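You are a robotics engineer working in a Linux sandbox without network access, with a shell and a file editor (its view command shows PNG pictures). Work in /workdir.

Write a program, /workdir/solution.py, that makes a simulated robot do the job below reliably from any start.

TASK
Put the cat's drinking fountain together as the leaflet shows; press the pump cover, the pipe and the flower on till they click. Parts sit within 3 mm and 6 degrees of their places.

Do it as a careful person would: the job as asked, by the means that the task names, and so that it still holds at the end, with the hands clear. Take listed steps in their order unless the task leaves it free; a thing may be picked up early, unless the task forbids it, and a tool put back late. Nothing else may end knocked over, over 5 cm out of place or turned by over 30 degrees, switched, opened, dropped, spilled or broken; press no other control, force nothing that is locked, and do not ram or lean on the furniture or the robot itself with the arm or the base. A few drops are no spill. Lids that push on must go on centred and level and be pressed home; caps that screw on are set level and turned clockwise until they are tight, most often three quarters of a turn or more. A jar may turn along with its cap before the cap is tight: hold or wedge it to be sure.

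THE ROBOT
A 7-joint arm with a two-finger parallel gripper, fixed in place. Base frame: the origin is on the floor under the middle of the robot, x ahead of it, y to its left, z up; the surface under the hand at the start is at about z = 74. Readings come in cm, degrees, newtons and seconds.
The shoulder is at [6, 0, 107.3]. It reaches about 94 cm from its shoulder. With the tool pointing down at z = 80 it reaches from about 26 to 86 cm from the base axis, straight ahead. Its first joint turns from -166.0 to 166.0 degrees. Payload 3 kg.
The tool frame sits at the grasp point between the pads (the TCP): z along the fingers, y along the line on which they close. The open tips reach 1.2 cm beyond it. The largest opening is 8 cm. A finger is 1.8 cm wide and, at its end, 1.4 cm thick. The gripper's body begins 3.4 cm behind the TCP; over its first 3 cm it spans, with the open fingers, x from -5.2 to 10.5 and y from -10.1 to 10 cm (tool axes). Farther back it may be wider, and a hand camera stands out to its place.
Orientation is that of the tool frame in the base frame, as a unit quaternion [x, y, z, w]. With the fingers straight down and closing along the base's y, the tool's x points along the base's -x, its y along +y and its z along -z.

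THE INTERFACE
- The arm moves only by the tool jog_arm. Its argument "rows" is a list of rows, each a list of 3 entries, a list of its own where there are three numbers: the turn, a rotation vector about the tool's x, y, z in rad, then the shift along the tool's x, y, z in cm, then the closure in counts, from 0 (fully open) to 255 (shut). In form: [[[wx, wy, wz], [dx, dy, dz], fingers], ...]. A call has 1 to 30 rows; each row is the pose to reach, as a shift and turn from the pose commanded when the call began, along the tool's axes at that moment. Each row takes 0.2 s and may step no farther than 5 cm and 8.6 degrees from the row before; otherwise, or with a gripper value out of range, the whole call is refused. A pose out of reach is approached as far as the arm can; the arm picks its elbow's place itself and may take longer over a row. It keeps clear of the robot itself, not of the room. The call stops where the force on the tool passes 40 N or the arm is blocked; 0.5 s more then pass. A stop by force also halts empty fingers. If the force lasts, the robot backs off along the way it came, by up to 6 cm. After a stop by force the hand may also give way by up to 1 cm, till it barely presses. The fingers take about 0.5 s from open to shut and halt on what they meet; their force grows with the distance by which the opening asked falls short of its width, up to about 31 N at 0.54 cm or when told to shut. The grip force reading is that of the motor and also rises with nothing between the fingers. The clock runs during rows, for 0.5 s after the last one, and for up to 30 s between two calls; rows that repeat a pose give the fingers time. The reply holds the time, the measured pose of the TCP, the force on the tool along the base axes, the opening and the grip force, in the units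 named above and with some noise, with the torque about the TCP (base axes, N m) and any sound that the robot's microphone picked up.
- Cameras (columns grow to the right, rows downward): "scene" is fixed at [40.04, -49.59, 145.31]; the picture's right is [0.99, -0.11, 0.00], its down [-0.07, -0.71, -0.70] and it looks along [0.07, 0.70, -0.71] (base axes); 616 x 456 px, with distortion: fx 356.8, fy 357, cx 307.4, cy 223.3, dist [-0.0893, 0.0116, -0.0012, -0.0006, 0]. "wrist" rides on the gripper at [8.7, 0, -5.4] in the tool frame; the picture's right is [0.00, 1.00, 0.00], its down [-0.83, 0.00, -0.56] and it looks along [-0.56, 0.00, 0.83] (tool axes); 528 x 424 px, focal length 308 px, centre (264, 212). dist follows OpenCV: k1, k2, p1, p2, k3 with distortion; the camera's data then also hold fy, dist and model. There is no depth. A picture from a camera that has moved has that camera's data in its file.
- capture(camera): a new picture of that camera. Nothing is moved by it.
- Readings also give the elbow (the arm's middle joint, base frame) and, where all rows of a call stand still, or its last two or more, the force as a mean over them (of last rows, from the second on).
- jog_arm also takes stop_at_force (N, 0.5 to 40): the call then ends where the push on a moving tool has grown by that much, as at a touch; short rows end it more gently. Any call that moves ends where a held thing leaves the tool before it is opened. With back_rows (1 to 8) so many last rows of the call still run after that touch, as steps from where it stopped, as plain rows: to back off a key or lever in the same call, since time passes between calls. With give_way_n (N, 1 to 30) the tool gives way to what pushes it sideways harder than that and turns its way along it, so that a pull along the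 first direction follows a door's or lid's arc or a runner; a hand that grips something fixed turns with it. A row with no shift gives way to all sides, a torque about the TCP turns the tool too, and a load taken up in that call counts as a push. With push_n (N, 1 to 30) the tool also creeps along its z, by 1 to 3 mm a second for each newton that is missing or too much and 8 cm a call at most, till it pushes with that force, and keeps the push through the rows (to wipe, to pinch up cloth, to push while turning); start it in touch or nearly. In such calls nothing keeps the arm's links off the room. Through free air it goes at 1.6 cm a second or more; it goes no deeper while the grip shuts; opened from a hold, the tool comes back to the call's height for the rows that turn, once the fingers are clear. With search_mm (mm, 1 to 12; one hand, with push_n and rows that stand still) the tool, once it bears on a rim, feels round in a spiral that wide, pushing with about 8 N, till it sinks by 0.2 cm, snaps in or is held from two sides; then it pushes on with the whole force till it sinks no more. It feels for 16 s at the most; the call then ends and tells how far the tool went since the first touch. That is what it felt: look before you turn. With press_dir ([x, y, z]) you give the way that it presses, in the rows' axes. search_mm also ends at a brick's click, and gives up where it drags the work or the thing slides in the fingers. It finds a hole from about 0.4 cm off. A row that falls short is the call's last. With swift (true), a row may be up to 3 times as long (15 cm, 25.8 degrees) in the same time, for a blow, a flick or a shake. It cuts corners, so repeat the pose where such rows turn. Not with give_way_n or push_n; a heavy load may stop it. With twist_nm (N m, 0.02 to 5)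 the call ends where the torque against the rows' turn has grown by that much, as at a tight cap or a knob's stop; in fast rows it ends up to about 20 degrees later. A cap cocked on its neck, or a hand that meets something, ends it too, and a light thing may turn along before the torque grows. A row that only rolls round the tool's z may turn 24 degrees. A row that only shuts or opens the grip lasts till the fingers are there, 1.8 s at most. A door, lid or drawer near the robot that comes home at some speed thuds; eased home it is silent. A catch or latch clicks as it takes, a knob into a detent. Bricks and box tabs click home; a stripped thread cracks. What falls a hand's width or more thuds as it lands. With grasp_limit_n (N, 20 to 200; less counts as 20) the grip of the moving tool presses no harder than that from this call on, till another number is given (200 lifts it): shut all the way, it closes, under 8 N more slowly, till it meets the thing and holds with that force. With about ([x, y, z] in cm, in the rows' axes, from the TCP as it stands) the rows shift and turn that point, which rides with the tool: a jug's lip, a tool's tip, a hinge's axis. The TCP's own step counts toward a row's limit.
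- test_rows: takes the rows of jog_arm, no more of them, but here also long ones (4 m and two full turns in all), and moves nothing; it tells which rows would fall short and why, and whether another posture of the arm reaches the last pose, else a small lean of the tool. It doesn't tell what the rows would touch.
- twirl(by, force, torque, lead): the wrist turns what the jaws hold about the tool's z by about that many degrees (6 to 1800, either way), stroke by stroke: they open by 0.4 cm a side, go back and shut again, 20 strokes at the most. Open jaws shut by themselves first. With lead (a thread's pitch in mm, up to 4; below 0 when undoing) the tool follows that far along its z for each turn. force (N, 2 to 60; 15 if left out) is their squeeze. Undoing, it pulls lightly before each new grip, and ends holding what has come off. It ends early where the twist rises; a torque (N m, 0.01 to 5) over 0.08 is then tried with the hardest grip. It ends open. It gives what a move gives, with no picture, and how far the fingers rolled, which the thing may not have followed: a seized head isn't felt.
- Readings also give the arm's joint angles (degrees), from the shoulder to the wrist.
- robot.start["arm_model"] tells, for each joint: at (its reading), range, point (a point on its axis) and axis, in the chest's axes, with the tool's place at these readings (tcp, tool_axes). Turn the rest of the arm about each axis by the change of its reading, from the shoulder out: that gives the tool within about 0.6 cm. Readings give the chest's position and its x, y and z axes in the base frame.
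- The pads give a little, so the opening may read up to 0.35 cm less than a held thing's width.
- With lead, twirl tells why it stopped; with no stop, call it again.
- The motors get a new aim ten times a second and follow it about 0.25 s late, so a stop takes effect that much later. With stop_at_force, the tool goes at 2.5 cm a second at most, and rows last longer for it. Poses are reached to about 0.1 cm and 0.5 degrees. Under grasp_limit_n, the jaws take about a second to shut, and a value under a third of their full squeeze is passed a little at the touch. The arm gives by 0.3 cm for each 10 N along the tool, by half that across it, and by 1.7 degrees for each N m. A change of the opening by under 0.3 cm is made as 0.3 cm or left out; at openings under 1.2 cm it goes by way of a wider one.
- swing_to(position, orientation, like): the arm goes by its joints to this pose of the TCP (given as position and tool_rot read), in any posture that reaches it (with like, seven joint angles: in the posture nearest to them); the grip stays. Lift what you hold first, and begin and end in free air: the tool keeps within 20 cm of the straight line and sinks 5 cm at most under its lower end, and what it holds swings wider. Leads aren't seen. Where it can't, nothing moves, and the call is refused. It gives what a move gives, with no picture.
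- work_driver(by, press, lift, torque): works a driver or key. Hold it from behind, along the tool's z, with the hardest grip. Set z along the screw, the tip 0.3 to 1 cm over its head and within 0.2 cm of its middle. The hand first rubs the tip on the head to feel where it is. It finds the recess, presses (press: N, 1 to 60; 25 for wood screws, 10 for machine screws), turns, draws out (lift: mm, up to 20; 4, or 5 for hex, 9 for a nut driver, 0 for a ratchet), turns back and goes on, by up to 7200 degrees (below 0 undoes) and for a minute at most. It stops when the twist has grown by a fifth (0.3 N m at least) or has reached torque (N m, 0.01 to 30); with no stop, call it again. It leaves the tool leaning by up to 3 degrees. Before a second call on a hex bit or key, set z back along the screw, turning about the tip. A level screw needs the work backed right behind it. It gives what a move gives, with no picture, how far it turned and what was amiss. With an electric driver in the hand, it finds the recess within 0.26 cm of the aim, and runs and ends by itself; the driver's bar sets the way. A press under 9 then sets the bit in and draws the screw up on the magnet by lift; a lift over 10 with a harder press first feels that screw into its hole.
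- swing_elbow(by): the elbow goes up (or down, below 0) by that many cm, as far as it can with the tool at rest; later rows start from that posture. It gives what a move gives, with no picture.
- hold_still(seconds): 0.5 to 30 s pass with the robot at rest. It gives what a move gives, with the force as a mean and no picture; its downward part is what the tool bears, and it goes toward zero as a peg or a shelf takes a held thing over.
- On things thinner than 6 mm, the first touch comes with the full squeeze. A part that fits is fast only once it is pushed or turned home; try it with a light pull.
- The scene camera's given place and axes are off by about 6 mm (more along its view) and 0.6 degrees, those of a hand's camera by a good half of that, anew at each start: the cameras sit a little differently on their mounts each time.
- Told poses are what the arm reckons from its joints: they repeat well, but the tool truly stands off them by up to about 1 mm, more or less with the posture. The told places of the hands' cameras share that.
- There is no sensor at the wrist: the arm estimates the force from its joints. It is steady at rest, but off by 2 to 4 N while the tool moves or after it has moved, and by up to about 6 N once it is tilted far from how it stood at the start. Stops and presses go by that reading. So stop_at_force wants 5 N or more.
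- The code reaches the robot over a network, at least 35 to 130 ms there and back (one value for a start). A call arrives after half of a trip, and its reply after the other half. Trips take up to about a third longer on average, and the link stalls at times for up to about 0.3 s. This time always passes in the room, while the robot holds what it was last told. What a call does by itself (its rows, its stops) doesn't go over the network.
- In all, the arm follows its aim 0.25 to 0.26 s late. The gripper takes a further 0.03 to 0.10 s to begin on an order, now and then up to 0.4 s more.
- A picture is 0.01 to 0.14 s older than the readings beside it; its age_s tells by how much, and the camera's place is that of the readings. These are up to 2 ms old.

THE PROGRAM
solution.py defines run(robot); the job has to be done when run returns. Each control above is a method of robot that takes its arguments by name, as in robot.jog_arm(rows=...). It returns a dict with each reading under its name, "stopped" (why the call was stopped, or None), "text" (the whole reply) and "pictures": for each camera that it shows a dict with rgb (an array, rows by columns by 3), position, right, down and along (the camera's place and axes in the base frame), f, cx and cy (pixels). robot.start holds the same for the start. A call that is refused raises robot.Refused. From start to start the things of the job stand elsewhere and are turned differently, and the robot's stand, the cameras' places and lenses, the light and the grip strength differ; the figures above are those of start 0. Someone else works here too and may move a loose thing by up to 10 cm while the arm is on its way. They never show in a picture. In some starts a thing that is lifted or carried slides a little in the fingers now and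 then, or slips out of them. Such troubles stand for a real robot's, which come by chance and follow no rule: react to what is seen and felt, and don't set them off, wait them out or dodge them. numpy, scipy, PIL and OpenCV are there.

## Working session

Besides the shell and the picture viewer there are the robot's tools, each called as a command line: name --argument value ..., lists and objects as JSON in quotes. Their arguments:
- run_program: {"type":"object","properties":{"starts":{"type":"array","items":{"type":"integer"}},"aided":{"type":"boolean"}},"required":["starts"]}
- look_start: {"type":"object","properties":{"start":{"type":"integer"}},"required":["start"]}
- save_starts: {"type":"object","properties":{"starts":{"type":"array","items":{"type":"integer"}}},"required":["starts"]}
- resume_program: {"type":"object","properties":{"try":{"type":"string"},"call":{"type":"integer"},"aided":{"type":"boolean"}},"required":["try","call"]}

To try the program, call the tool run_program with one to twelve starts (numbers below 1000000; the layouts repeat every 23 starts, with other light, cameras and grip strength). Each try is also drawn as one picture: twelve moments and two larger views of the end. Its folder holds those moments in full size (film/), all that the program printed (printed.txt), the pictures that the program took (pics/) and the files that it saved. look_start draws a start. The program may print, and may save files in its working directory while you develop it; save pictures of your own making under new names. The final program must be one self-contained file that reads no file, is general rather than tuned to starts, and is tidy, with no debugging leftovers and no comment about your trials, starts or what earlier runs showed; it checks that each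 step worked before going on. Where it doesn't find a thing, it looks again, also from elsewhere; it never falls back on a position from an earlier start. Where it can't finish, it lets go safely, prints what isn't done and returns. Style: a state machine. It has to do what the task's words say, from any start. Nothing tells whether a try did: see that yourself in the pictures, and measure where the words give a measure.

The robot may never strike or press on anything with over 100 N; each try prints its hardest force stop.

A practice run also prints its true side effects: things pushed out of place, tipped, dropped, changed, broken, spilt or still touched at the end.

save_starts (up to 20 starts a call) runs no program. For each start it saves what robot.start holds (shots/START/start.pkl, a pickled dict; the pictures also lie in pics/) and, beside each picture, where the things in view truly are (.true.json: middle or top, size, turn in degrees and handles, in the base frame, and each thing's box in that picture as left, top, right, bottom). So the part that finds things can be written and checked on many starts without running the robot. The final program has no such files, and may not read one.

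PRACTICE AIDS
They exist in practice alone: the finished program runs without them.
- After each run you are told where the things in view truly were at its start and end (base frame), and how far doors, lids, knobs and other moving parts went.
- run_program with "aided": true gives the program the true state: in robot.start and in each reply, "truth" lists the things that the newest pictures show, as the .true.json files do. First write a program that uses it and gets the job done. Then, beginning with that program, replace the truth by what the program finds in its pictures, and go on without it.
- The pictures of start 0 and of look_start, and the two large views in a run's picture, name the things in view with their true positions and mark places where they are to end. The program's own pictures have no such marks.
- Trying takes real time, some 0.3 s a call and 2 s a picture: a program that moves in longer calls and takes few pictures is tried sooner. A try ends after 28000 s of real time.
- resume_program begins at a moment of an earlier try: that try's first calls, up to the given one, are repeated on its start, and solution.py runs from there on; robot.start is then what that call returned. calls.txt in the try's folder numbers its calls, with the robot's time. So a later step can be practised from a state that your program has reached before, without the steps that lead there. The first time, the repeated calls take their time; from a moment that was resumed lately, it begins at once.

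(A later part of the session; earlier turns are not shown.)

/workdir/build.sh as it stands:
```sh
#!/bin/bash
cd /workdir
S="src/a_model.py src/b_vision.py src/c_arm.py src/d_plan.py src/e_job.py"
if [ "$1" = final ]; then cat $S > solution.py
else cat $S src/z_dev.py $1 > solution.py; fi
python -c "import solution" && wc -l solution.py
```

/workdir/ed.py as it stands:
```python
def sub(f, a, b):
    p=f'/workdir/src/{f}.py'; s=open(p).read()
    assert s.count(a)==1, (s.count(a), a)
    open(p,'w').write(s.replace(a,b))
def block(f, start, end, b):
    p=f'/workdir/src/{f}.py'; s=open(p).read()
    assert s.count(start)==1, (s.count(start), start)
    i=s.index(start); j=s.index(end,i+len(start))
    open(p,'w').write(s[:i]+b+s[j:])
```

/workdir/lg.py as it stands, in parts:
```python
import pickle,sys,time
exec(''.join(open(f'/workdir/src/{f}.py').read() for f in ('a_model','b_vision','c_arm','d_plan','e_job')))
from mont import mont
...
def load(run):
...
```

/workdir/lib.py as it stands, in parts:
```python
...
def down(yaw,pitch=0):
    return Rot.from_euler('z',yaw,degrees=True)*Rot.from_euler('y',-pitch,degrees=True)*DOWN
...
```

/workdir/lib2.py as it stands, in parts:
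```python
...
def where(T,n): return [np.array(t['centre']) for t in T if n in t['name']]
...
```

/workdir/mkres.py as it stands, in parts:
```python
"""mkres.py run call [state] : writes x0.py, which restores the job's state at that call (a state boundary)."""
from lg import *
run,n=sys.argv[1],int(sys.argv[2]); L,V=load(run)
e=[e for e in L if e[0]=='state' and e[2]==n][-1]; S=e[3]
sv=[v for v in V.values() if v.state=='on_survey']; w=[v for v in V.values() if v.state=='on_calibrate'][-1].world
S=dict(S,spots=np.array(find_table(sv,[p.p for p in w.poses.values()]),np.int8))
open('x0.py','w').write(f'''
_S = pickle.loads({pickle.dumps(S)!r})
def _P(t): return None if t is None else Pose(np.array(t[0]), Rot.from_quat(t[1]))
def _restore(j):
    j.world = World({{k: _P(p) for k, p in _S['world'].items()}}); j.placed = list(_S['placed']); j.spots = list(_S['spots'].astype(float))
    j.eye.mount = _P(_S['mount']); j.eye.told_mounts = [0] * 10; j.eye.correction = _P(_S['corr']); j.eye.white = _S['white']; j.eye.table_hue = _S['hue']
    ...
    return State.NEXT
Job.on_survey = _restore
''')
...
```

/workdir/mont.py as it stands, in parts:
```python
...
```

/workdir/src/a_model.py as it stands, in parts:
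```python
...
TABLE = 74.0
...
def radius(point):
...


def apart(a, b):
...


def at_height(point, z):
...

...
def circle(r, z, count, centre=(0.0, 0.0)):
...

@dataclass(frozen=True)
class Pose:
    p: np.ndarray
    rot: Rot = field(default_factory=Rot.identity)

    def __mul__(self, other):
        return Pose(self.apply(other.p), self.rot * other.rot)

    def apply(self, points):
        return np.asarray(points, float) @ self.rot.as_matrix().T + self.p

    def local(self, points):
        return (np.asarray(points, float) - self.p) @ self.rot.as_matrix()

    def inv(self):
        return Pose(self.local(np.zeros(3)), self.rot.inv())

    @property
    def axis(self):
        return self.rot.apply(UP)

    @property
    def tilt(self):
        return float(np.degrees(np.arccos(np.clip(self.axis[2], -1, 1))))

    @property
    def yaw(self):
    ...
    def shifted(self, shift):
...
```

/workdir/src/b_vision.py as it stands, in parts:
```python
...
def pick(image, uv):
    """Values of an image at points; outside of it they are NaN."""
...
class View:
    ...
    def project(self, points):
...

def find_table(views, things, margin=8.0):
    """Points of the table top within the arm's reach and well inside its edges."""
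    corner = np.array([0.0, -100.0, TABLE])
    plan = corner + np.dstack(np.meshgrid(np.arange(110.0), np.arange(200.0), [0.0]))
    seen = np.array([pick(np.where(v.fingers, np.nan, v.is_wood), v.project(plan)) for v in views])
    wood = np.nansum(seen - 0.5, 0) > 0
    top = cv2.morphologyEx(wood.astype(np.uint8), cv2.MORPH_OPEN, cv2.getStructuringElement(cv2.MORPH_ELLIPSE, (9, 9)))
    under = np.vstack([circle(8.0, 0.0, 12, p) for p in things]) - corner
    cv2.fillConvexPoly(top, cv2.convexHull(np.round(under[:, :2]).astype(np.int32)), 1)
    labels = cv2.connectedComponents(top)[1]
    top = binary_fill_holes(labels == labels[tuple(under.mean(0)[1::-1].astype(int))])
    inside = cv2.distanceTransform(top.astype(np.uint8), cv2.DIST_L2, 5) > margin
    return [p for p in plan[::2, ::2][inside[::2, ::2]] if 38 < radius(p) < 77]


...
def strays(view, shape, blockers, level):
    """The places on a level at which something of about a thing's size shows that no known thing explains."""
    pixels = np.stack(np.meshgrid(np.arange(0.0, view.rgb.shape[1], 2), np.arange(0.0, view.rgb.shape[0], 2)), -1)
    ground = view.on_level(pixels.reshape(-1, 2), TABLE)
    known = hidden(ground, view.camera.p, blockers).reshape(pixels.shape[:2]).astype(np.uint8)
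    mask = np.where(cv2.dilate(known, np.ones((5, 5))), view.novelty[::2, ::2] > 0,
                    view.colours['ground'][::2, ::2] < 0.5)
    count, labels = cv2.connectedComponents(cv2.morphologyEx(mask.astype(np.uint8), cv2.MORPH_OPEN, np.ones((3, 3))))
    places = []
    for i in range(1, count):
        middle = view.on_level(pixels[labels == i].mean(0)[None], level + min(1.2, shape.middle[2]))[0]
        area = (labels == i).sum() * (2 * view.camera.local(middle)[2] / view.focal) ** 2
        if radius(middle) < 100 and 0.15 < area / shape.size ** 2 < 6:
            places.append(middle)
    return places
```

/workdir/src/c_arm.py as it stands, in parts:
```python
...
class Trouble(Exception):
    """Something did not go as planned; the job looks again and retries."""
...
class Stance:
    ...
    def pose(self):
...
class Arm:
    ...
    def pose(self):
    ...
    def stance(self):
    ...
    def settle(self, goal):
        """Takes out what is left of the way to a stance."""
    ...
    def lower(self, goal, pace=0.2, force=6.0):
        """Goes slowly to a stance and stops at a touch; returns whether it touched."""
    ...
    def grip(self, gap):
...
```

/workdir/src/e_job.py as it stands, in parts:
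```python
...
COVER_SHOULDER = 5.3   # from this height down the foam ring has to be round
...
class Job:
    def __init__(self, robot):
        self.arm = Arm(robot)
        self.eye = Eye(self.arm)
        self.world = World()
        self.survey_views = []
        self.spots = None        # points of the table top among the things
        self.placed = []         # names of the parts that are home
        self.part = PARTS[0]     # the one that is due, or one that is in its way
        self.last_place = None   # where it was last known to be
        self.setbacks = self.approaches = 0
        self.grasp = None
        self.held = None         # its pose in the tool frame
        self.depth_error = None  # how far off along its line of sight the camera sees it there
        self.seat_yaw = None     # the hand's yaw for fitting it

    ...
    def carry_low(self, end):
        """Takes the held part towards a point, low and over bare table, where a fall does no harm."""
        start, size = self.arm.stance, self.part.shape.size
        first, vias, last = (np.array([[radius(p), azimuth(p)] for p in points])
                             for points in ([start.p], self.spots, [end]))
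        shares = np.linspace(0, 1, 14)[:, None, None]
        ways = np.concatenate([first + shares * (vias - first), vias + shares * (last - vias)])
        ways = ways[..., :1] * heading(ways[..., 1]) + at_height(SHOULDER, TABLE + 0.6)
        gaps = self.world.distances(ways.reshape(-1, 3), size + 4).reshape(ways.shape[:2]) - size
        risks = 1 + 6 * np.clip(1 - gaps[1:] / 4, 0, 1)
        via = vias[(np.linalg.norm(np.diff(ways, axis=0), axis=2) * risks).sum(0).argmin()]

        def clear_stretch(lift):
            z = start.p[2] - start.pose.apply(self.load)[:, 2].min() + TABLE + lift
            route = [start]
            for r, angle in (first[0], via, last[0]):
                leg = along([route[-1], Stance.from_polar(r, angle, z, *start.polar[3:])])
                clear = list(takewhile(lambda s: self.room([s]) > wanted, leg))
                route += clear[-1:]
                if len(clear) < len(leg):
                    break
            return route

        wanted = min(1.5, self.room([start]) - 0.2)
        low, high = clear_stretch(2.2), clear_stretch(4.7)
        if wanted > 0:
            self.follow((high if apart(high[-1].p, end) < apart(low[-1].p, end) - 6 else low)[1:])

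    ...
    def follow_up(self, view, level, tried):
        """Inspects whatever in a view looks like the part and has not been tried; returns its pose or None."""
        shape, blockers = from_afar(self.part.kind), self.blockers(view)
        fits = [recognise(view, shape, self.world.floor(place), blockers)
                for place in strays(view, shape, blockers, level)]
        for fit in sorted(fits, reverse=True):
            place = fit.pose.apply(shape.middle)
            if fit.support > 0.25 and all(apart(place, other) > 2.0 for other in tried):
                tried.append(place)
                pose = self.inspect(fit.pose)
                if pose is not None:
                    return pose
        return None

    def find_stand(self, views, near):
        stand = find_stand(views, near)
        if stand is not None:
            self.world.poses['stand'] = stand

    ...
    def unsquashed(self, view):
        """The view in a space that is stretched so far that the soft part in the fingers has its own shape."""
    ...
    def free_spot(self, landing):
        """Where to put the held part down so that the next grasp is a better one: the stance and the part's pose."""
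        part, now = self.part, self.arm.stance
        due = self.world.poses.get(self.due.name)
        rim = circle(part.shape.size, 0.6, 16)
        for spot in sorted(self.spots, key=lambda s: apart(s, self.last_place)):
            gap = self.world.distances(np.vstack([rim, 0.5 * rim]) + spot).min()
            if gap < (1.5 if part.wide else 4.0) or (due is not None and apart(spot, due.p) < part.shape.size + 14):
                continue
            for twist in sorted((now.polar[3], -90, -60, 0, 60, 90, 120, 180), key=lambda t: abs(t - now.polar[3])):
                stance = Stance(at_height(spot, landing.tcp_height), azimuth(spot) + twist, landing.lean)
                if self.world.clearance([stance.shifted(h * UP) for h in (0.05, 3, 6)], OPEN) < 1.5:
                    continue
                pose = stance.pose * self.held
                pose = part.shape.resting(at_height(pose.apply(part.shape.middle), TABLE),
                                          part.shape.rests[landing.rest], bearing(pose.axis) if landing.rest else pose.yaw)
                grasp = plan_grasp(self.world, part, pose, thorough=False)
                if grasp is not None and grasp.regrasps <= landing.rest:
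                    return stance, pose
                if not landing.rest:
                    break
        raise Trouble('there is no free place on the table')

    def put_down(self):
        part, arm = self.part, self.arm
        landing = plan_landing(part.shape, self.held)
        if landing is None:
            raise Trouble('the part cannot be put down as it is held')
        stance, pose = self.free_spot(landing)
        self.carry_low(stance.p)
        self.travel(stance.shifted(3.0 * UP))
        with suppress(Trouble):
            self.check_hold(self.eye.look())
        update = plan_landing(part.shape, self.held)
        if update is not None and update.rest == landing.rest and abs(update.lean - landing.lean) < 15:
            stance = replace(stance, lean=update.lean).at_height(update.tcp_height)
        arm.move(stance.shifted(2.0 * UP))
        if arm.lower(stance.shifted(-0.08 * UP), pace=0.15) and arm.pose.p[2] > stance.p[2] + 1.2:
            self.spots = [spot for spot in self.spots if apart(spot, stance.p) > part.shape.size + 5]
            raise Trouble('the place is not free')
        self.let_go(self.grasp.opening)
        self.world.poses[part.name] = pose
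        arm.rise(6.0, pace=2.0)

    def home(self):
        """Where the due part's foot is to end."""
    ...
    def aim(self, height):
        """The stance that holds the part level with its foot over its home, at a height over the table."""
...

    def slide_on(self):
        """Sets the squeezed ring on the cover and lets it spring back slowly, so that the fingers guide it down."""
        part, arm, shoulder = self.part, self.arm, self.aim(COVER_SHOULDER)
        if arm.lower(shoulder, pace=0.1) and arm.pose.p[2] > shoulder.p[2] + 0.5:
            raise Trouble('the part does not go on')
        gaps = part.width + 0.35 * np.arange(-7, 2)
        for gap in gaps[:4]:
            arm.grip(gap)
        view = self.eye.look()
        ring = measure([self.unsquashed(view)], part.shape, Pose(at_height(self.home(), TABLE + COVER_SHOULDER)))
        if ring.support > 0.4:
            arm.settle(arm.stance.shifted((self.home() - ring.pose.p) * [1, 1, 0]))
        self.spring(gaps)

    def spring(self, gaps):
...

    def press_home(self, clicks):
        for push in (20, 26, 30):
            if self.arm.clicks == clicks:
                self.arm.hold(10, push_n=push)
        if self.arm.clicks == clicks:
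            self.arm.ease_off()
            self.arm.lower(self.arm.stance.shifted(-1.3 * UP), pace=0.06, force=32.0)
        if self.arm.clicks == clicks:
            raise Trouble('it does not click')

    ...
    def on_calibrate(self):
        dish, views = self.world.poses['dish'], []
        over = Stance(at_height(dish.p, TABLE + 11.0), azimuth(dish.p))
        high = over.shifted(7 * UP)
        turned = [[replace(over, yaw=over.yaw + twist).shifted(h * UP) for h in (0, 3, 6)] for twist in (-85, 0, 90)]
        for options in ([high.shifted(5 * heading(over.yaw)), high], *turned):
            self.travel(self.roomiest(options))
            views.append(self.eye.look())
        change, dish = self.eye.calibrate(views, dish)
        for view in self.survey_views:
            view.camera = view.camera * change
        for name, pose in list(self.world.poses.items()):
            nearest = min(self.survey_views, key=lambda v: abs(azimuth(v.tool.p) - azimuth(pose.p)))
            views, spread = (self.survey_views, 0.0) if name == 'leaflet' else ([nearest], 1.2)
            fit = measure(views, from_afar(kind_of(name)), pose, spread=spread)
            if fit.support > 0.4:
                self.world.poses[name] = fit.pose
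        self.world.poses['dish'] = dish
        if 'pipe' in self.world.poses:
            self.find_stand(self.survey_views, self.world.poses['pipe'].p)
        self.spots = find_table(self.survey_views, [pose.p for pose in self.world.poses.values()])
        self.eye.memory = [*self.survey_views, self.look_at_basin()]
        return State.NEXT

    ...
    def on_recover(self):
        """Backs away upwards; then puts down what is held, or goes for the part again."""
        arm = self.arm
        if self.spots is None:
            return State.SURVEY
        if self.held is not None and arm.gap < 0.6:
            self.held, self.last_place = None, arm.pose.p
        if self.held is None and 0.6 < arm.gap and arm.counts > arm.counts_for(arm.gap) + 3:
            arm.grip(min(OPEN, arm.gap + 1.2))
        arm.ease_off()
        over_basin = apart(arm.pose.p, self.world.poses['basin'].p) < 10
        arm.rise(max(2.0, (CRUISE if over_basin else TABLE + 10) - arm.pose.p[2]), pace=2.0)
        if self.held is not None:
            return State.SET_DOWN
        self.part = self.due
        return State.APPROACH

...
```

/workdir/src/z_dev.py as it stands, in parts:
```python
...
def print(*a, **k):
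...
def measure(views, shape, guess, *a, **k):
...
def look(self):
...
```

```bash
cd /workdir; cp -r src /tmp/src_d; python - <<'P'
from ed import *
block('e_job','    def slide_on(self):','    def press_home','''    def slide_on(self):
        """Sets the squeezed ring on the cover and lets it spring back slowly, so that the fingers guide it down."""
        part, arm, shoulder = self.part, self.arm, self.aim(COVER_SHOULDER)
        if arm.lower(shoulder, pace=0.1) and arm.pose.p[2] > shoulder.p[2] + 0.5:
            raise Trouble('the part does not go on')
        centred = Pose(at_height(self.home(), TABLE + COVER_SHOULDER))
        for step in range(-7, 2):
            arm.grip(part.width + 0.35 * step)
            if -5 <= step <= -2:   # round enough to be measured, and still too narrow to drop
                ring = measure([self.unsquashed(self.eye.look())], part.shape, centred, (1.0, 0.02, 2.0), 0.8)
                if ring.support > 0.4 and apart(ring.pose.p, centred.p) > 0.04:
                    arm.settle(arm.stance.shifted((centred.p - ring.pose.p) * [1, 1, 0]))

''')
block('b_vision','def find_table(','def find_stand','''@dataclass
class Table:
    spots: list          # points of its top within the arm's reach and well inside its edges
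    beyond: np.ndarray   # points of its plane that were seen to lie off it

    def holds(self, place):
        return np.hypot(*(self.beyond - place)[:, :2].T).min(initial=np.inf) > 1.0


def find_table(views, things, margin=8.0):
    corner = np.array([-10.0, -110.0, TABLE])
    plan = corner + np.dstack(np.meshgrid(np.arange(120.0), np.arange(220.0), [0.0]))
    seen = np.array([pick(np.where(v.fingers, np.nan, v.is_wood), v.project(plan)) for v in views])
    wood = np.nansum(seen - 0.5, 0) > 0
    top = cv2.morphologyEx(wood.astype(np.uint8), cv2.MORPH_OPEN, cv2.getStructuringElement(cv2.MORPH_ELLIPSE, (9, 9)))
    under = np.vstack([circle(8.0, 0.0, 12, p) for p in things]) - corner
    cv2.fillConvexPoly(top, cv2.convexHull(np.round(under[:, :2]).astype(np.int32)), 1)
    labels = cv2.connectedComponents(top)[1]
    top = binary_fill_holes(labels == labels[tuple(under.mean(0)[1::-1].astype(int))])
    inside = cv2.distanceTransform(top.astype(np.uint8), cv2.DIST_L2, 5) > margin
    hull = cv2.fillConvexPoly(top.astype(np.uint8), cv2.convexHull(np.argwhere(top)[:, ::-1]), 1)
    return Table([p for p in plan[::2, ::2][inside[::2, ::2]] if 38 < radius(p) < 77],
                 plan[(hull == 0) & np.isfinite(seen).any(0)])


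''')
sub('e_job',"        self.spots = None        # points of the table top among the things\n","        self.table = None\n")
sub('e_job',"([start.p], self.spots, [end])","([start.p], self.table.spots, [end])")
sub('e_job',"sorted(self.spots, key","sorted(self.table.spots, key")
sub('e_job',"self.spots = [spot for spot in self.spots if","self.table.spots = [spot for spot in self.table.spots if")
sub('e_job',"self.spots = find_table(","self.table = find_table(")
sub('e_job',"if self.spots is None:","if self.table is None:")
sub('e_job',"for place in strays(view, shape, blockers, level)]","for place in strays(view, shape, blockers, level) if self.table.holds(place)]")
sub('b_vision',"if radius(middle) < 100 and 0.15","if radius(middle) < 100 and 0.15")
P
grep -n "spots" src/*.py lg.py mkres.py t7.py | cut -c1-150; ./build.sh final
```

```text
src/b_vision.py:368:    spots: list          # points of its top within the arm's reach and well inside its edges
src/e_job.py:111:                             for points in ([start.p], self.table.spots, [end]))
src/e_job.py:343:        for spot in sorted(self.table.spots, key=lambda s: apart(s, self.last_place)):
src/e_job.py:376:            self.table.spots = [spot for spot in self.table.spots if apart(spot, stance.p) > part.shape.size + 5]
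mkres.py:6:S=dict(S,spots=np.array(find_table(sv,[p.p for p in w.poses.values()]),np.int8))
mkres.py:11:    j.world = World({{k: _P(p) for k, p in _S['world'].items()}}); j.placed = list(_S['placed']); j.spots = list(_S['spots'].astype(float)
2007 solution.py
```

run_program --starts '[23]' --aided false

```text
start 23: the program ran to its end; ended at 568 s after 350 calls; force stops 0; side effects: none; picture: runs/038_start23/film.png
truly, at the start (base frame, cm): fountain basin middle [54.6, 9.1, 77.9], turned -100.0 degrees; fountain pump middle [61.4, 59.8, 75.6], turned -137.0 degrees; pump impeller middle [72.3, 34.3, 75.6], turned 36.0 degrees; foam ring middle [37.7, 50.2, 75.1], turned -175.0 degrees; filter tray middle [58.4, -12.9, 75.0], turned 91.0 degrees; carbon filter middle [66.4, -28.5, 74.7], turned 6.0 degrees; carbon filter middle [79.3, -9.3, 74.7], turned 95.0 degrees; drinking dish middle [54.5, 30.5, 75.4], turned 84.0 degrees; pump cover middle [71.6, 8.1, 75.5], turned 102.0 degrees; riser pipe middle [71.0, 44.4, 77.7], turned -87.0 degrees; flower spout middle [45.5, -25.8, 75.2], turned 103.0 degrees
truly, at the end (base frame, cm): fountain basin middle [54.6, 9.1, 77.9], turned -100.0 degrees; drinking dish middle [54.7, 9.2, 82.6], turned 56.0 degrees; flower spout middle [54.6, 9.2, 85.5], turned 147.0 degrees; leaflet middle [91.1, 21.1, 87.3], turned -79.0 degrees; drying stand middle [67.5, 44.3, 75.1], turned -177.0 degrees
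filter 2: the part left the fingers
The fountain is assembled.
```

```bash
cd /workdir; sed -i 's/np.array(find_table(sv,\[p.p for p in w.poses.values()\]),np.int8)/np.array(find_table(sv,[p.p for p in w.poses.values()]).spots,np.int8)/; s/j.spots = list(_S\[.spots.\].astype(float))/j.table = Table(list(_S["spots"].astype(float)), np.zeros((0, 3)))/' mkres.py; grep -n spots mkres.py | cut -c1-250; ./build.sh
```

```text
6:S=dict(S,spots=np.array(find_table(sv,[p.p for p in w.poses.values()]).spots,np.int8))
11:    j.world = World({{k: _P(p) for k, p in _S['world'].items()}}); j.placed = list(_S['placed']); j.table = Table(list(_S["spots"].astype(float)), np.zeros((0, 3)))
2098 solution.py
```

run_program --starts '[8,10,11,6,3,24,25,27]' --aided true

```text
start 8: the program ran to its end; ended at 347 s after 138 calls; force stops 0; side effects: none; picture: runs/039_start8/film.png
truly, at the start (base frame, cm): fountain basin middle [57.1, 14.1, 77.9], turned -84.0 degrees; fountain pump middle [68.8, 59.6, 75.6], turned 60.0 degrees; pump impeller middle [66.6, 48.5, 75.6], turned -128.0 degrees; foam ring middle [50.7, 61.3, 75.1], turned -53.0 degrees; filter tray middle [52.5, -7.5, 75.0], turned 12.0 degrees; carbon filter middle [67.0, -10.9, 74.7], turned -82.0 degrees; carbon filter middle [77.9, -8.9, 74.7], turned 58.0 degrees; drinking dish middle [52.9, 35.5, 75.4], turned -77.0 degrees; pump cover middle [76.3, -25.9, 75.5], turned 91.0 degrees; riser pipe middle [58.7, 52.9, 77.7], turned -76.0 degrees; flower spout middle [55.7, -22.3, 75.2], turned -82.0 degrees; leaflet middle [78.5, 23.2, 87.3], turned -79.0 degrees
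truly, at the end (base frame, cm): fountain basin middle [57.1, 14.1, 77.9], turned -84.0 degrees; fountain pump middle [57.1, 14.1, 76.2], turned 17.0 degrees; pump impeller middle [75.7, 50.0, 75.6], turned -123.0 degrees; foam ring middle [50.7, 61.3, 75.1], turned -53.0 degrees; filter tray middle [52.5, -7.5, 75.0], turned 12.0 degrees; carbon filter middle [67.0, -10.9, 74.7], turned -82.0 degrees; carbon filter middle [77.9, -8.9, 74.7], turned 58.0 degrees; drinking dish middle [52.9, 35.5, 75.4], turned -77.0 degrees; pump cover middle [76.3, -25.9, 75.5], turned 91.0 degrees; riser pipe middle [58.7, 52.9, 77.7], turned -76.0 degrees; flower spout middle [55.7, -22.3, 75.2], turned -82.0 degrees; drying stand middle [55.3, 52.0, 75.1], turned -166.0 degrees; leaflet middle [78.5, 23.2, 87.3], turned -79.0 degrees
#83 impeller: the part is no longer between the fingers | #88 impeller: the hand cannot get at the part | #95 impeller: the hand cannot get at the part | #102 impeller: the hand cannot get at the part | #109 impeller: the hand cannot get at the part | #116 impeller: the hand cannot get at the part | #123 impeller: the hand cannot get at the part | #130 impeller: the hand cannot get at the part | #137 impeller: the hand cannot get at the part | #138 Not done: impeller, cover, ring, pipe, tray, filter 1, filter 2, dish, flower

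start 10: the program ran to its end; ended at 384 s after 172 calls; force stops 0; side effects: none; picture: runs/039_start10/film.png
truly, at the start (base frame, cm): fountain basin middle [51.5, 22.2, 77.9], turned -141.0 degrees; fountain pump middle [27.4, 48.3, 75.6], turned 16.0 degrees; pump impeller middle [62.7, 64.3, 75.6], turned -13.0 degrees; foam ring middle [50.8, 54.0, 75.1], turned 53.0 degrees; filter tray middle [60.2, -0.4, 75.0], turned -58.0 degrees; carbon filter middle [92.6, -6.4, 74.7], turned -74.0 degrees; carbon filter middle [74.1, -9.8, 74.7], turned 78.0 degrees; drinking dish middle [39.9, 39.8, 75.4], turned -148.0 degrees; pump cover middle [66.8, 26.2, 75.5], turned -162.0 degrees; riser pipe middle [51.4, 66.6, 77.7], turned -66.0 degrees; flower spout middle [76.9, 6.4, 75.2], turned 70.0 degrees
truly, at the end (base frame, cm): fountain basin middle [51.5, 22.2, 77.9], turned -141.0 degrees; fountain pump middle [51.4, 22.2, 76.2], turned -24.0 degrees; pump impeller middle [68.3, 65.3, 74.9], turned -58.0 degrees; foam ring middle [50.8, 54.0, 75.1], turned 53.0 degrees; filter tray middle [60.2, -0.4, 75.0], turned -58.0 degrees; carbon filter middle [74.1, -9.8, 74.7], turned 78.0 degrees; drinking dish middle [39.9, 39.8, 75.4], turned -148.0 degrees; pump cover middle [66.8, 26.2, 75.5], turned -162.0 degrees; riser pipe middle [51.4, 66.6, 77.7], turned -66.0 degrees; flower spout middle [76.9, 6.4, 75.2], turned 70.0 degrees; drying stand middle [48.2, 65.2, 75.1], turned -156.0 degrees; leaflet middle [85.5, 40.6, 87.3], turned -56.0 degrees
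#61 impeller: the part is no longer between the fingers | #66 impeller: the hand cannot get at the part | #71 impeller: the hand cannot get at the part | #76 impeller: the hand cannot get at the part | #160 impeller: the part is nowhere to be seen | #166 impeller: the hand cannot get at the part | #171 impeller: the hand cannot get at the part | #172 Not done: impeller, cover, ring, pipe, tray, filter 1, filter 2, dish, flower

start 11: the program ran to its end; ended at 913 s after 505 calls; force stops 0; side effects: none; picture: runs/039_start11/film.png
truly, at the start (base frame, cm): fountain basin middle [57.0, -19.0, 77.9], turned -100.0 degrees; fountain pump middle [81.1, 9.9, 75.6], turned -136.0 degrees; pump impeller middle [37.7, -9.4, 75.6], turned 166.0 degrees; foam ring middle [45.1, 7.8, 75.1], turned 56.0 degrees; filter tray middle [48.3, -42.8, 75.0], turned -18.0 degrees; carbon filter middle [50.9, -67.9, 74.7], turned -1.0 degrees; carbon filter middle [51.4, -59.3, 74.7], turned -122.0 degrees; drinking dish middle [64.2, 1.9, 75.4], turned -104.0 degrees; pump cover middle [70.2, -26.3, 75.5], turned 16.0 degrees; riser pipe middle [71.5, 18.6, 77.7], turned -77.0 degrees; flower spout middle [65.8, -42.8, 75.2], turned -72.0 degrees
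truly, at the end (base frame, cm): fountain basin middle [57.0, -19.0, 77.9], turned -100.0 degrees; fountain pump middle [57.0, -19.1, 76.2], turned -161.0 degrees; foam ring middle [56.4, -18.9, 79.6], turned 24.0 degrees; filter tray middle [48.3, -42.8, 75.0], turned -18.0 degrees; carbon filter middle [50.9, -67.9, 74.7], turned -1.0 degrees; carbon filter middle [51.4, -59.3, 74.7], turned -122.0 degrees; drinking dish middle [64.2, 1.9, 75.4], turned -104.0 degrees; pump cover middle [57.0, -19.1, 79.0], turned 55.0 degrees; riser pipe middle [68.0, 27.9, 77.1], turned -65.0 degrees; flower spout middle [65.8, -42.8, 75.2], turned -72.0 degrees; drying stand middle [68.0, 17.8, 75.1], turned -167.0 degrees
#221 pipe: the part met something on the way down | #256 pipe: the part met something on the way down | #289 pipe: the part met something on the way down | #324 pipe: the part met something on the way down | #357 pipe: the part met something on the way down | #393 pipe: the part met something on the way down | #427 pipe: the part met something on the way down | #461 pipe: the part met something on the way down | #495 pipe: the part met something on the way down | #505 Not done: pipe, tray, filter 1, filter 2, dish, flower

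start 6: the program ran to its end; ended at 644 s after 417 calls; force stops 0; side effects: none; picture: runs/039_start6/film.png
truly, at the start (base frame, cm): fountain basin middle [55.5, 26.5, 77.9], turned 36.0 degrees; fountain pump middle [58.2, 52.7, 75.6], turned -94.0 degrees; pump impeller middle [39.3, 33.0, 75.6], turned 78.0 degrees; foam ring middle [32.8, 57.8, 75.1], turned 20.0 degrees; filter tray middle [63.7, 5.0, 75.0], turned 175.0 degrees; carbon filter middle [66.0, -15.8, 74.7], turned -31.0 degrees; carbon filter middle [80.3, -9.2, 74.7], turned 35.0 degrees; drinking dish middle [45.9, 45.4, 75.4], turned -58.0 degrees; pump cover middle [62.3, 43.9, 75.5], turned 2.0 degrees; riser pipe middle [52.9, 67.2, 77.7], turned -78.0 degrees; flower spout middle [78.1, 24.7, 75.2], turned -81.0 degrees
truly, at the end (base frame, cm): fountain basin middle [55.6, 26.5, 77.9], turned 36.0 degrees; drinking dish middle [55.6, 26.5, 82.6], turned -83.0 degrees; flower spout middle [55.6, 26.5, 85.5], turned -77.0 degrees; leaflet middle [84.0, 46.4, 87.3], turned -58.0 degrees
#151 ring: the part is not in its place | #171 ring: the part has slid in the fingers | #417 The fountain is assembled.

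start 3: the program ran to its end; ended at 663 s after 427 calls; force stops 0; side effects: none; picture: runs/039_start3/film.png
truly, at the start (base frame, cm): fountain basin middle [54.6, -25.1, 77.9], turned -102.0 degrees; fountain pump middle [45.5, 15.6, 75.6], turned 117.0 degrees; pump impeller middle [81.8, -0.5, 75.6], turned -18.0 degrees; foam ring middle [81.1, 8.2, 75.1], turned -37.0 degrees; filter tray middle [49.4, -44.4, 75.0], turned -8.0 degrees; carbon filter middle [34.3, -48.7, 74.7], turned 110.0 degrees; carbon filter middle [73.4, -53.0, 74.7], turned -140.0 degrees; drinking dish middle [45.0, 0.6, 75.4], turned -91.0 degrees; pump cover middle [31.4, -31.2, 75.5], turned 89.0 degrees; riser pipe middle [71.5, 5.9, 77.7], turned -95.0 degrees; flower spout middle [55.8, -60.7, 75.2], turned -134.0 degrees
truly, at the end (base frame, cm): fountain basin middle [54.6, -25.1, 77.9], turned -102.0 degrees; drinking dish middle [54.6, -25.2, 82.6], turned -118.0 degrees; flower spout middle [54.6, -25.2, 85.5], turned -110.0 degrees; leaflet middle [82.0, -26.7, 87.3], turned -109.0 degrees; drying stand middle [68.0, 6.2, 75.1], turned 175.0 degrees
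#155 ring: the part is not in its place | #427 The fountain is assembled.

start 24: the program ran to its end; ended at 787 s after 526 calls; force stops 0; side effects: none; picture: runs/039_start24/film.png
truly, at the start (base frame, cm): fountain basin middle [52.1, 29.8, 77.9], turned -58.0 degrees; fountain pump middle [48.2, 76.8, 75.6], turned 114.0 degrees; pump impeller middle [53.9, 64.3, 75.6], turned 107.0 degrees; foam ring middle [21.8, 45.1, 75.1], turned 39.0 degrees; filter tray middle [62.5, 10.4, 75.0], turned 119.0 degrees; carbon filter middle [72.1, -4.7, 74.7], turned -158.0 degrees; carbon filter middle [77.9, 13.2, 74.7], turned 44.0 degrees; drinking dish middle [42.5, 48.8, 75.4], turned -56.0 degrees; pump cover middle [72.2, 24.7, 75.5], turned -1.0 degrees; riser pipe middle [31.6, 64.3, 77.7], turned -71.0 degrees; flower spout middle [50.7, -0.3, 75.2], turned -46.0 degrees
truly, at the end (base frame, cm): fountain basin middle [52.1, 29.8, 77.9], turned -58.0 degrees; drinking dish middle [52.1, 29.8, 82.6], turned -76.0 degrees; flower spout middle [52.1, 29.8, 85.5], turned -12.0 degrees; leaflet middle [85.3, 40.3, 87.3], turned -63.0 degrees
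#198 ring: the part is not in its place | #268 ring: the part is not in its place | #332 ring: the part is not in its place | #347 ring: the fingers closed to 0.8 cm | #526 The fountain is assembled.

start 25: the program ran to its end; ended at 557 s after 336 calls; force stops 0; side effects: none; picture: runs/039_start25/film.png
truly, at the start (base frame, cm): fountain basin middle [56.5, 20.3, 77.9], turned -58.0 degrees; fountain pump middle [59.0, 58.9, 75.6], turned -42.0 degrees; pump impeller middle [71.6, 35.3, 75.6], turned -23.0 degrees; foam ring middle [31.2, 55.1, 75.1], turned -145.0 degrees; filter tray middle [71.9, 4.9, 75.0], turned -167.0 degrees; carbon filter middle [56.8, -19.5, 74.7], turned 122.0 degrees; carbon filter middle [70.8, -16.6, 74.7], turned 107.0 degrees; drinking dish middle [43.7, 37.7, 75.4], turned -49.0 degrees; pump cover middle [88.5, 12.5, 75.5], turned -67.0 degrees; riser pipe middle [49.7, 62.9, 77.7], turned -53.0 degrees; flower spout middle [81.0, -17.8, 75.2], turned 172.0 degrees
truly, at the end (base frame, cm): fountain basin middle [56.5, 20.3, 77.9], turned -58.0 degrees; drinking dish middle [56.5, 20.3, 82.6], turned -68.0 degrees; flower spout middle [56.6, 20.3, 85.5], turned -153.0 degrees; leaflet middle [84.2, 40.6, 87.3], turned -61.0 degrees
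#336 The fountain is assembled.

start 27: the program ran to its end; ended at 752 s after 500 calls; force stops 0; side effects: none; picture: runs/039_start27/film.png
truly, at the start (base frame, cm): fountain basin middle [61.6, 15.9, 77.9], turned -59.0 degrees; fountain pump middle [70.2, 53.7, 75.6], turned -15.0 degrees; pump impeller middle [54.5, 43.6, 75.6], turned -109.0 degrees; foam ring middle [29.4, 43.0, 75.1], turned -37.0 degrees; filter tray middle [72.2, -2.2, 75.0], turned 11.0 degrees; carbon filter middle [66.1, -23.6, 74.7], turned 27.0 degrees; carbon filter middle [80.3, -15.3, 74.7], turned -86.0 degrees; drinking dish middle [44.7, 30.9, 75.4], turned -69.0 degrees; pump cover middle [74.5, 22.9, 75.5], turned 34.0 degrees; riser pipe middle [49.0, 52.7, 77.7], turned -57.0 degrees; flower spout middle [87.3, 2.0, 75.2], turned -160.0 degrees
truly, at the end (base frame, cm): fountain basin middle [61.6, 15.9, 77.9], turned -59.0 degrees; drinking dish middle [61.5, 15.9, 82.6], turned -92.0 degrees; flower spout middle [61.6, 15.9, 85.5], turned -145.0 degrees; leaflet middle [91.4, 29.0, 87.3], turned -65.0 degrees
#171 ring: the part is not in its place | #192 ring: the place is not free | #204 ring: the place is not free | #263 ring: the part is not in its place | #281 ring: the fingers closed to 0.0 cm | #500 The fountain is assembled.
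```

```bash
cd /workdir; for s in 11 6 3 24 25 27; do echo == $s; grep -h "slide_on\|at_home ring\|at_home cover" runs/039_start$s/dev.txt | sed 's/  */ /g; s/tool \[[^]]*\]//; s/slide_on ring//' | cut -c1-110 | head -14; done
```

```text
== 11
 [153] at_home cover sup 0.93 d [ 0.07 -0.06 -0. ] tilt 0.0  err [ 0.1 0.1 -0.06] ttilt 0
 [181]  sup 0.65 d [ 0.2 -0.09 -0.06] tilt 0.9  err [ 0.28 0.01 -0.06] ttilt 0
 [184]  sup 0.62 d [-0.04 -0. -0.04] tilt 0.6  err [ 0.25 -0. -0.04] ttilt 0
 [186]  sup 0.71 d [-0.22 0.07 0.08] tilt 0.1  err [0.08 0.07 0.08] ttilt 0
 [193]  sup 0.69 d [ 0.18 -0.08 -0.06] tilt 0.5  err [ 0.18 0.03 -0.06] ttilt 1
 [203] at_home ring sup 0.50 d [ 0.23 -0.23 0.07] tilt 0.0  err [ 1.26 -0.5 -2.93] ttilt 37
== 6
 [98] at_home cover sup 0.96 d [ 0.09 0.02 -0. ] tilt 0.0  err [-0.02 0.03 -0.06] ttilt 0
 [127]  sup 0.79 d [ 0.03 -0.05 0.03] tilt 0.2  err [ 0.01 -0.03 0.03] ttilt 0
 [132]  sup 0.77 d [ 0.07 0.09 -0.05] tilt 0.2  err [ 0.15 0.01 -0.05] ttilt 0
 [136]  sup 0.64 d [-0. 0.07 -0.08] tilt 2.7  err [0.05 0.14 0.02] ttilt 3
 [141]  sup 0.60 d [-0.14 -0. -0.03] tilt 2.0  err [-0.07 0.06 0.06] ttilt 3
 [151] at_home ring sup 0.34 d [ 0.33 -0.13 0.39] tilt 0.0  err [ 0.26 -0.11 -2.51] ttilt 15
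 [154] at_home ring sup 0.37 d [0.1 0.09 0.83] tilt 0.0  err [ 0.03 0.1 -2.07] ttilt 15
 [209]  sup 0.79 d [0.06 0.09 0.04] tilt 0.4  err [-0.03 0. 0.04] ttilt 0
 [213]  sup 0.80 d [ 0.03 -0.02 0.05] tilt 0.4  err [ 0.04 -0.01 0.05] ttilt 0
 [215]  sup 0.72 d [-0.05 -0.07 0.1 ] tilt 0.5  err [-0.03 -0.05 0.1 ] ttilt 0
 [220]  sup 0.78 d [ 0.05 0.05 -0.03] tilt 1.8  err [-0.03 -0. 0.07] ttilt 2
 [230] at_home ring sup 0.76 d [-0.12 -0.04 0.07] tilt 0.0  err [-0. -0.04 0.07] ttilt 0
== 3
 [108] at_home cover sup 0.95 d [ 0.06 0.01 -0. ] tilt 0.0  err [ 0.02 0.01 -0.06] ttilt 0
 [133]  sup 0.74 d [ 0.13 -0.06 -0.05] tilt 0.4  err [ 0.05 0.05 -0.05] ttilt 0
 [138]  sup 0.72 d [ 0.08 -0.02 -0.05] tilt 0.5  err [ 0.1 -0. -0.05] ttilt 0
 [143]  sup 0.75 d [-0.04 -0.08 -0.05] tilt 0.4  err [ 0.08 0.04 -0.05] ttilt 0
 [148]  sup 0.48 d [-0.01 0.04 -0.04] tilt 2.8  err [ 0.18 -0.01 -0.04] ttilt 6
 [155] at_home ring sup 0.37 d [-0.16 0.44 -0.41] tilt 0.0  err [ 0.35 0.17 -3.51] ttilt 29
 [158] at_home ring sup 0.35 d [-0.49 -0.06 0.05] tilt 0.0  err [ 0.03 -0.33 -3.05] ttilt 29
 [210]  sup 0.68 d [ 0.19 -0.19 -0.05] tilt 0.3  err [ 0.1 0.04 -0.05] ttilt 0
 [215]  sup 0.73 d [-0.08 0. -0.04] tilt 0.5  err [ 0.13 0.03 -0.04] ttilt 0
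 [220]  sup 0.72 d [-0.07 -0.01 -0.06] tilt 0.6  err [ 0.14 0.03 -0.06] ttilt 0
 [225]  sup 0.71 d [ 0.05 0. -0.09] tilt 1.4  err [0.08 0.06 0.01] ttilt 2
 [235] at_home ring sup 0.75 d [-0.13 0.08 -0.03] tilt 0.0  err [-0.02 0.1 -0.03] ttilt 0
== 24
 [145] at_home cover sup 0.92 d [ 0.07 0.02 -0. ] tilt 0.0  err [ 0.06 -0.03 -0.06] ttilt 0
 [173]  sup 0.76 d [-0.07 0.01 0.07] tilt 0.3  err [-0.02 -0.12 0.07] ttilt 0
 [178]  sup 0.77 d [-0.1 -0. 0.08] tilt 0.4  err [-0.04 -0.03 0.08] ttilt 0
 [183]  sup 0.78 d [0.05 0.06 0.04] tilt 0.3  err [ 0.01 -0.07 0.04] ttilt 0
 [188]  sup 0.75 d [-0.03 0.05 -0.01] tilt 1.4  err [-0.05 -0.06 0.09] ttilt 1
 [198] at_home ring sup 0.40 d [0.23 0.11 0.42] tilt 0.0  err [ 0.1 -0.01 -2.58] ttilt 17
 [201] at_home ring sup 0.39 d [0.23 0.11 0.37] tilt 0.0  err [ 0.12 -0.01 -2.63] ttilt 17
 [246]  sup 0.68 d [-0.06 0.04 0.09] tilt 0.4  err [ 0.03 -0.07 0.09] ttilt 0
 [251]  sup 0.63 d [-0.07 0.06 0.09] tilt 0.5  err [-0.07 -0.06 0.09] ttilt 0
 [256]  sup 0.79 d [0.01 0.03 0.02] tilt 0.7  err [0.01 0. 0.02] ttilt 1
 [258]  sup 0.78 d [ 0.01 0.06 -0.05] tilt 2.3  err [0.04 0.02 0.05] ttilt 3
 [268] at_home ring sup 0.40 d [0.34 0.11 0.5 ] tilt 0.0  err [ 0.21 -0.02 -2.5 ] ttilt 20
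 [271] at_home ring sup 0.41 d [0.39 0.11 0.31] tilt 0.0  err [ 0.25 -0.02 -2.69] ttilt 20
 [318]  sup 0.72 d [-0. 0.07 0.03] tilt 0.1  err [0.06 0.03 0.03] ttilt 0
== 25
 [120] at_home cover sup 0.94 d [ 0.08 0.03 -0. ] tilt 0.0  err [-0.1 0.03 -0.06] ttilt 0
 [148]  sup 0.79 d [-0.03 -0.01 0.07] tilt 0.2  err [-0.12 -0.08 0.07] ttilt 0
 [150]  sup 0.80 d [0.04 0.01 0.03] tilt 0.1  err [-0.05 -0.05 0.03] ttilt 0
 [155]  sup 0.79 d [-0.04 0.03 0. ] tilt 0.6  err [-0.04 -0.03 0. ] ttilt 1
 [160]  sup 0.73 d [ 0.04 -0.01 -0.04] tilt 1.6  err [-0.05 -0.05 0.06] ttilt 2
 [167] at_home ring sup 0.80 d [ 0.01 -0.01 0.04] tilt 0.0  err [-0.09 0.01 0.04] ttilt 0
== 27
 [121] at_home cover sup 0.96 d [ 0.11 -0.01 -0. ] tilt 0.0  err [ 0.01 -0.09 -0.06] ttilt 0
 [149]  sup 0.73 d [-0.22 -0.1 0.03] tilt 0.1  err [-0.01 -0.08 0.03] ttilt 0
 [154]  sup 0.73 d [ 0.03 -0.06 0.04] tilt 0.4  err [-0.05 -0.15 0.04] ttilt 0
 [159]  sup 0.75 d [-0.11 -0.04 0.06] tilt 0.6  err [-0.09 -0.12 0.06] ttilt 0
 [164]  sup 0.27 d [0.39 0.2 0.01] tilt 0.7  err [0.09 0. 0.11] ttilt 9
 [171] at_home ring sup 0.23 d [-0.01 -0.11 -0.59] tilt 0.0  err [-0.37 -0.31 -3.69] ttilt 26
 [174] at_home ring sup 0.39 d [0.35 0.14 0.28] tilt 0.0  err [-0.03 -0.06 -2.82] ttilt 26
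 [240]  sup 0.60 d [0.26 0.08 0.07] tilt 0.6  err [-0.01 -0.03 0.07] ttilt 0
 [245]  sup 0.59 d [-0.04 -0.08 0.14] tilt 0.2  err [-0.01 -0.09 0.14] ttilt 0
 [250]  sup 0.73 d [0.09 0.02 0.1 ] tilt 0.5  err [0.01 0. 0.1 ] ttilt 1
 [255]  sup 0.71 d [ 0.02 -0.01 -0.02] tilt 3.4  err [ 0.07 -0.07 0.08] ttilt 3
 [263] at_home ring sup 0.38 d [ 0.39 -0.37 0.36] tilt 0.0  err [ 0.61 -0.27 -2.64] ttilt 14
 [267] at_home ring sup 0.34 d [-0.1 -0.1 0.29] tilt 0.0  err [ 0.15 -0.01 -2.71] ttilt 14
 [285] at_home ring sup 0.69 d [-0.24 -0.11 0.18] tilt 0.0  err [ 0.03 -0.01 0.18] ttilt 0
```

```bash
cd /workdir; cat lg.py | head -40; cat mkres.py | cut -c1-200; python - <<'P'
import pickle,numpy as np
for s in (11,6,3,24,25,27):
    L=pickle.load(open(f'runs/039_start{s}/log.pkl','rb'))
    print(s,[round(e[2]['gap'],2) for e in L if e[0]=='view' and e[2]['step']=='ring' and e[2]['state']=='on_insert'], [round(e[2]['gap'],2) for e in L if e[0]=='view'][:4])
P
```

```text
import pickle,sys,time
exec(''.join(open(f'/workdir/src/{f}.py').read() for f in ('a_model','b_vision','c_arm','d_plan','e_job')))
from mont import mont
np.set_printoptions(precision=2,suppress=True,linewidth=200)
def P(t): return None if t is None else Pose(np.array(t[0]),Rot.from_quat(t[1]))
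KIND={'spout':'flower'}
def kind(t): n=t['name'].split()[-1]; return KIND.get(n,n)
def load(run):
    L=pickle.load(open(f'/workdir/runs/{run}/log.pkl','rb')); V={}
    last=[e for e in L if e[0]=='state'][-1][3]
    for e in L:
        if e[0]=='view':
            d=e[2]; v=View(cv2.imdecode(d['rgb'],1),P(d['cam']),d['f'],d['c'],P(d['tool']),d['gap'],last['white'],last['hue'])
            v.truth=d['truth']; v.n=e[1]; v.state=d['state']; v.step=d['step']; v.held=P(d['held'])
            v.world=World(); v.world.poses={k:P(p) for k,p in d['world'].items()}; V[e[1]]=v
    return L,V
def draw(v,items=(),half=None,sc=1,at=None,gain=1.3):
    im=np.ascontiguousarray(v.rgb[:,:,::-1]); im=(255*(im/255.)**(1/gain)).astype(np.uint8)
    if half:
        u,w=v.project(np.array(at,float)); M=np.array([[-sc,0,(u+half)*sc],[0,-sc,(w+half)*sc]],float); size=(int(2*half*sc),)*2
    else: M=np.array([[-sc,0,527*sc],[0,-sc,423*sc]],float); size=(int(528*sc),int(424*sc))
    im=cv2.warpAffine(im,M,size,flags=cv2.INTER_CUBIC)
    for k,pose,*bl in items:
        s=SHAPES[k]; Q,_=outline(v,s,pose,bl[0] if bl else ())
        if s.dots: Q=np.vstack([Q,*s.dots])
        for q in v.project(pose.apply(Q))@M[:,:2].T+M[:,2]: cv2.circle(im,tuple(np.round(q*8).astype(int)),8,(0,0,255),-1,cv2.LINE_AA,3)
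    cv2.putText(im,str(v.n),(4,14),0,0.5,(255,255,0),1)
    return im
def tr(v,k): return next((t for t in v.truth if kind(t)==k),None)
class FakeArm:
    def __init__(s,v): s.pose=v.tool; s.stance=Stance.of(v.tool); s.gap=v.gap
def job_at(L,V,n,state=None):
    S=[e for e in L if e[0]=='state' and e[2]==n and (state is None or e[1]==state)][0][3]
    v=V[max(k for k in V if k<=n)]
    j=Job.__new__(Job); j.arm=FakeArm(v); j.world=World({k:P(p) for k,p in S['world'].items()}); j.held=P(S['held']); j.placed=S['placed']
    j.part=next(p for p in PARTS if p.name==v.step); j.last_place=v.tool.p
    j.eye=Eye(j.arm); j.eye.mount=P(S['mount']); return j
def ortho(v,z=TABLE,sc=4,img=None):
    X,Y=np.meshgrid(np.arange(105,10,-1/sc),np.arange(90,-90,-1/sc),indexing='ij')
    uv=v.project(np.dstack([X,Y,0*X+z])).astype(np.float32)
"""mkres.py run call [state] : writes x0.py, which restores the job's state at that call (a state boundary)."""
from lg import *
run,n=sys.argv[1],int(sys.argv[2]); L,V=load(run)
e=[e for e in L if e[0]=='state' and e[2]==n][-1]; S=e[3]
sv=[v for v in V.values() if v.state=='on_survey']; w=[v for v in V.values() if v.state=='on_calibrate'][-1].world
S=dict(S,spots=np.array(find_table(sv,[p.p for p in w.poses.values()]).spots,np.int8))
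open('x0.py','w').write(f'''
_S = pickle.loads({pickle.dumps(S)!r})
def _P(t): return None if t is None else Pose(np.array(t[0]), Rot.from_quat(t[1]))
def _restore(j):
    j.world = World({{k: _P(p) for k, p in _S['world'].items()}}); j.placed = list(_S['placed']); j.table = Table(list(_S["spots"].astype(float)), np.zeros((0, 3)))
    j.eye.mount = _P(_S['mount']); j.eye.told_mounts = [0] * 10; j.eye.correction = _P(_S['corr']); j.eye.white = _S['white']; j.eye.table_hue = _S['hue']
    j.arm.counts = _S['counts']; j.eye.memory = [j.look_at_basin()]
    return State.NEXT
Job.on_survey = _restore
''')
print(e[1],S['placed'])
11 [2.43, 3.95, 4.26, 4.6, 4.86] [8.02, 8.02, 8.02, 8.02]
6 [2.63, 3.92, 4.28, 4.57, 4.97, 2.63, 3.96, 4.1, 4.64, 4.9] [7.99, 7.99, 7.99, 7.99]
3 [2.62, 3.94, 4.28, 4.6, 4.94, 2.62, 3.94, 4.21, 4.58, 4.9] [8.0, 8.0, 8.0, 8.0]
24 [2.37, 3.85, 4.26, 4.63, 4.93, 2.37, 3.98, 3.99, 4.58, 4.91, 2.37, 3.91, 4.24, 4.58, 4.9] [7.99, 7.99, 7.99, 7.99]
25 [2.52, 3.96, 4.4, 4.59, 4.92] [7.99, 7.99, 7.99, 7.99]
27 [2.52, 3.82, 4.18, 4.39, 4.93, 2.45, 3.92, 4.28, 4.61, 4.9] [7.99, 7.99, 7.99, 7.99]
```

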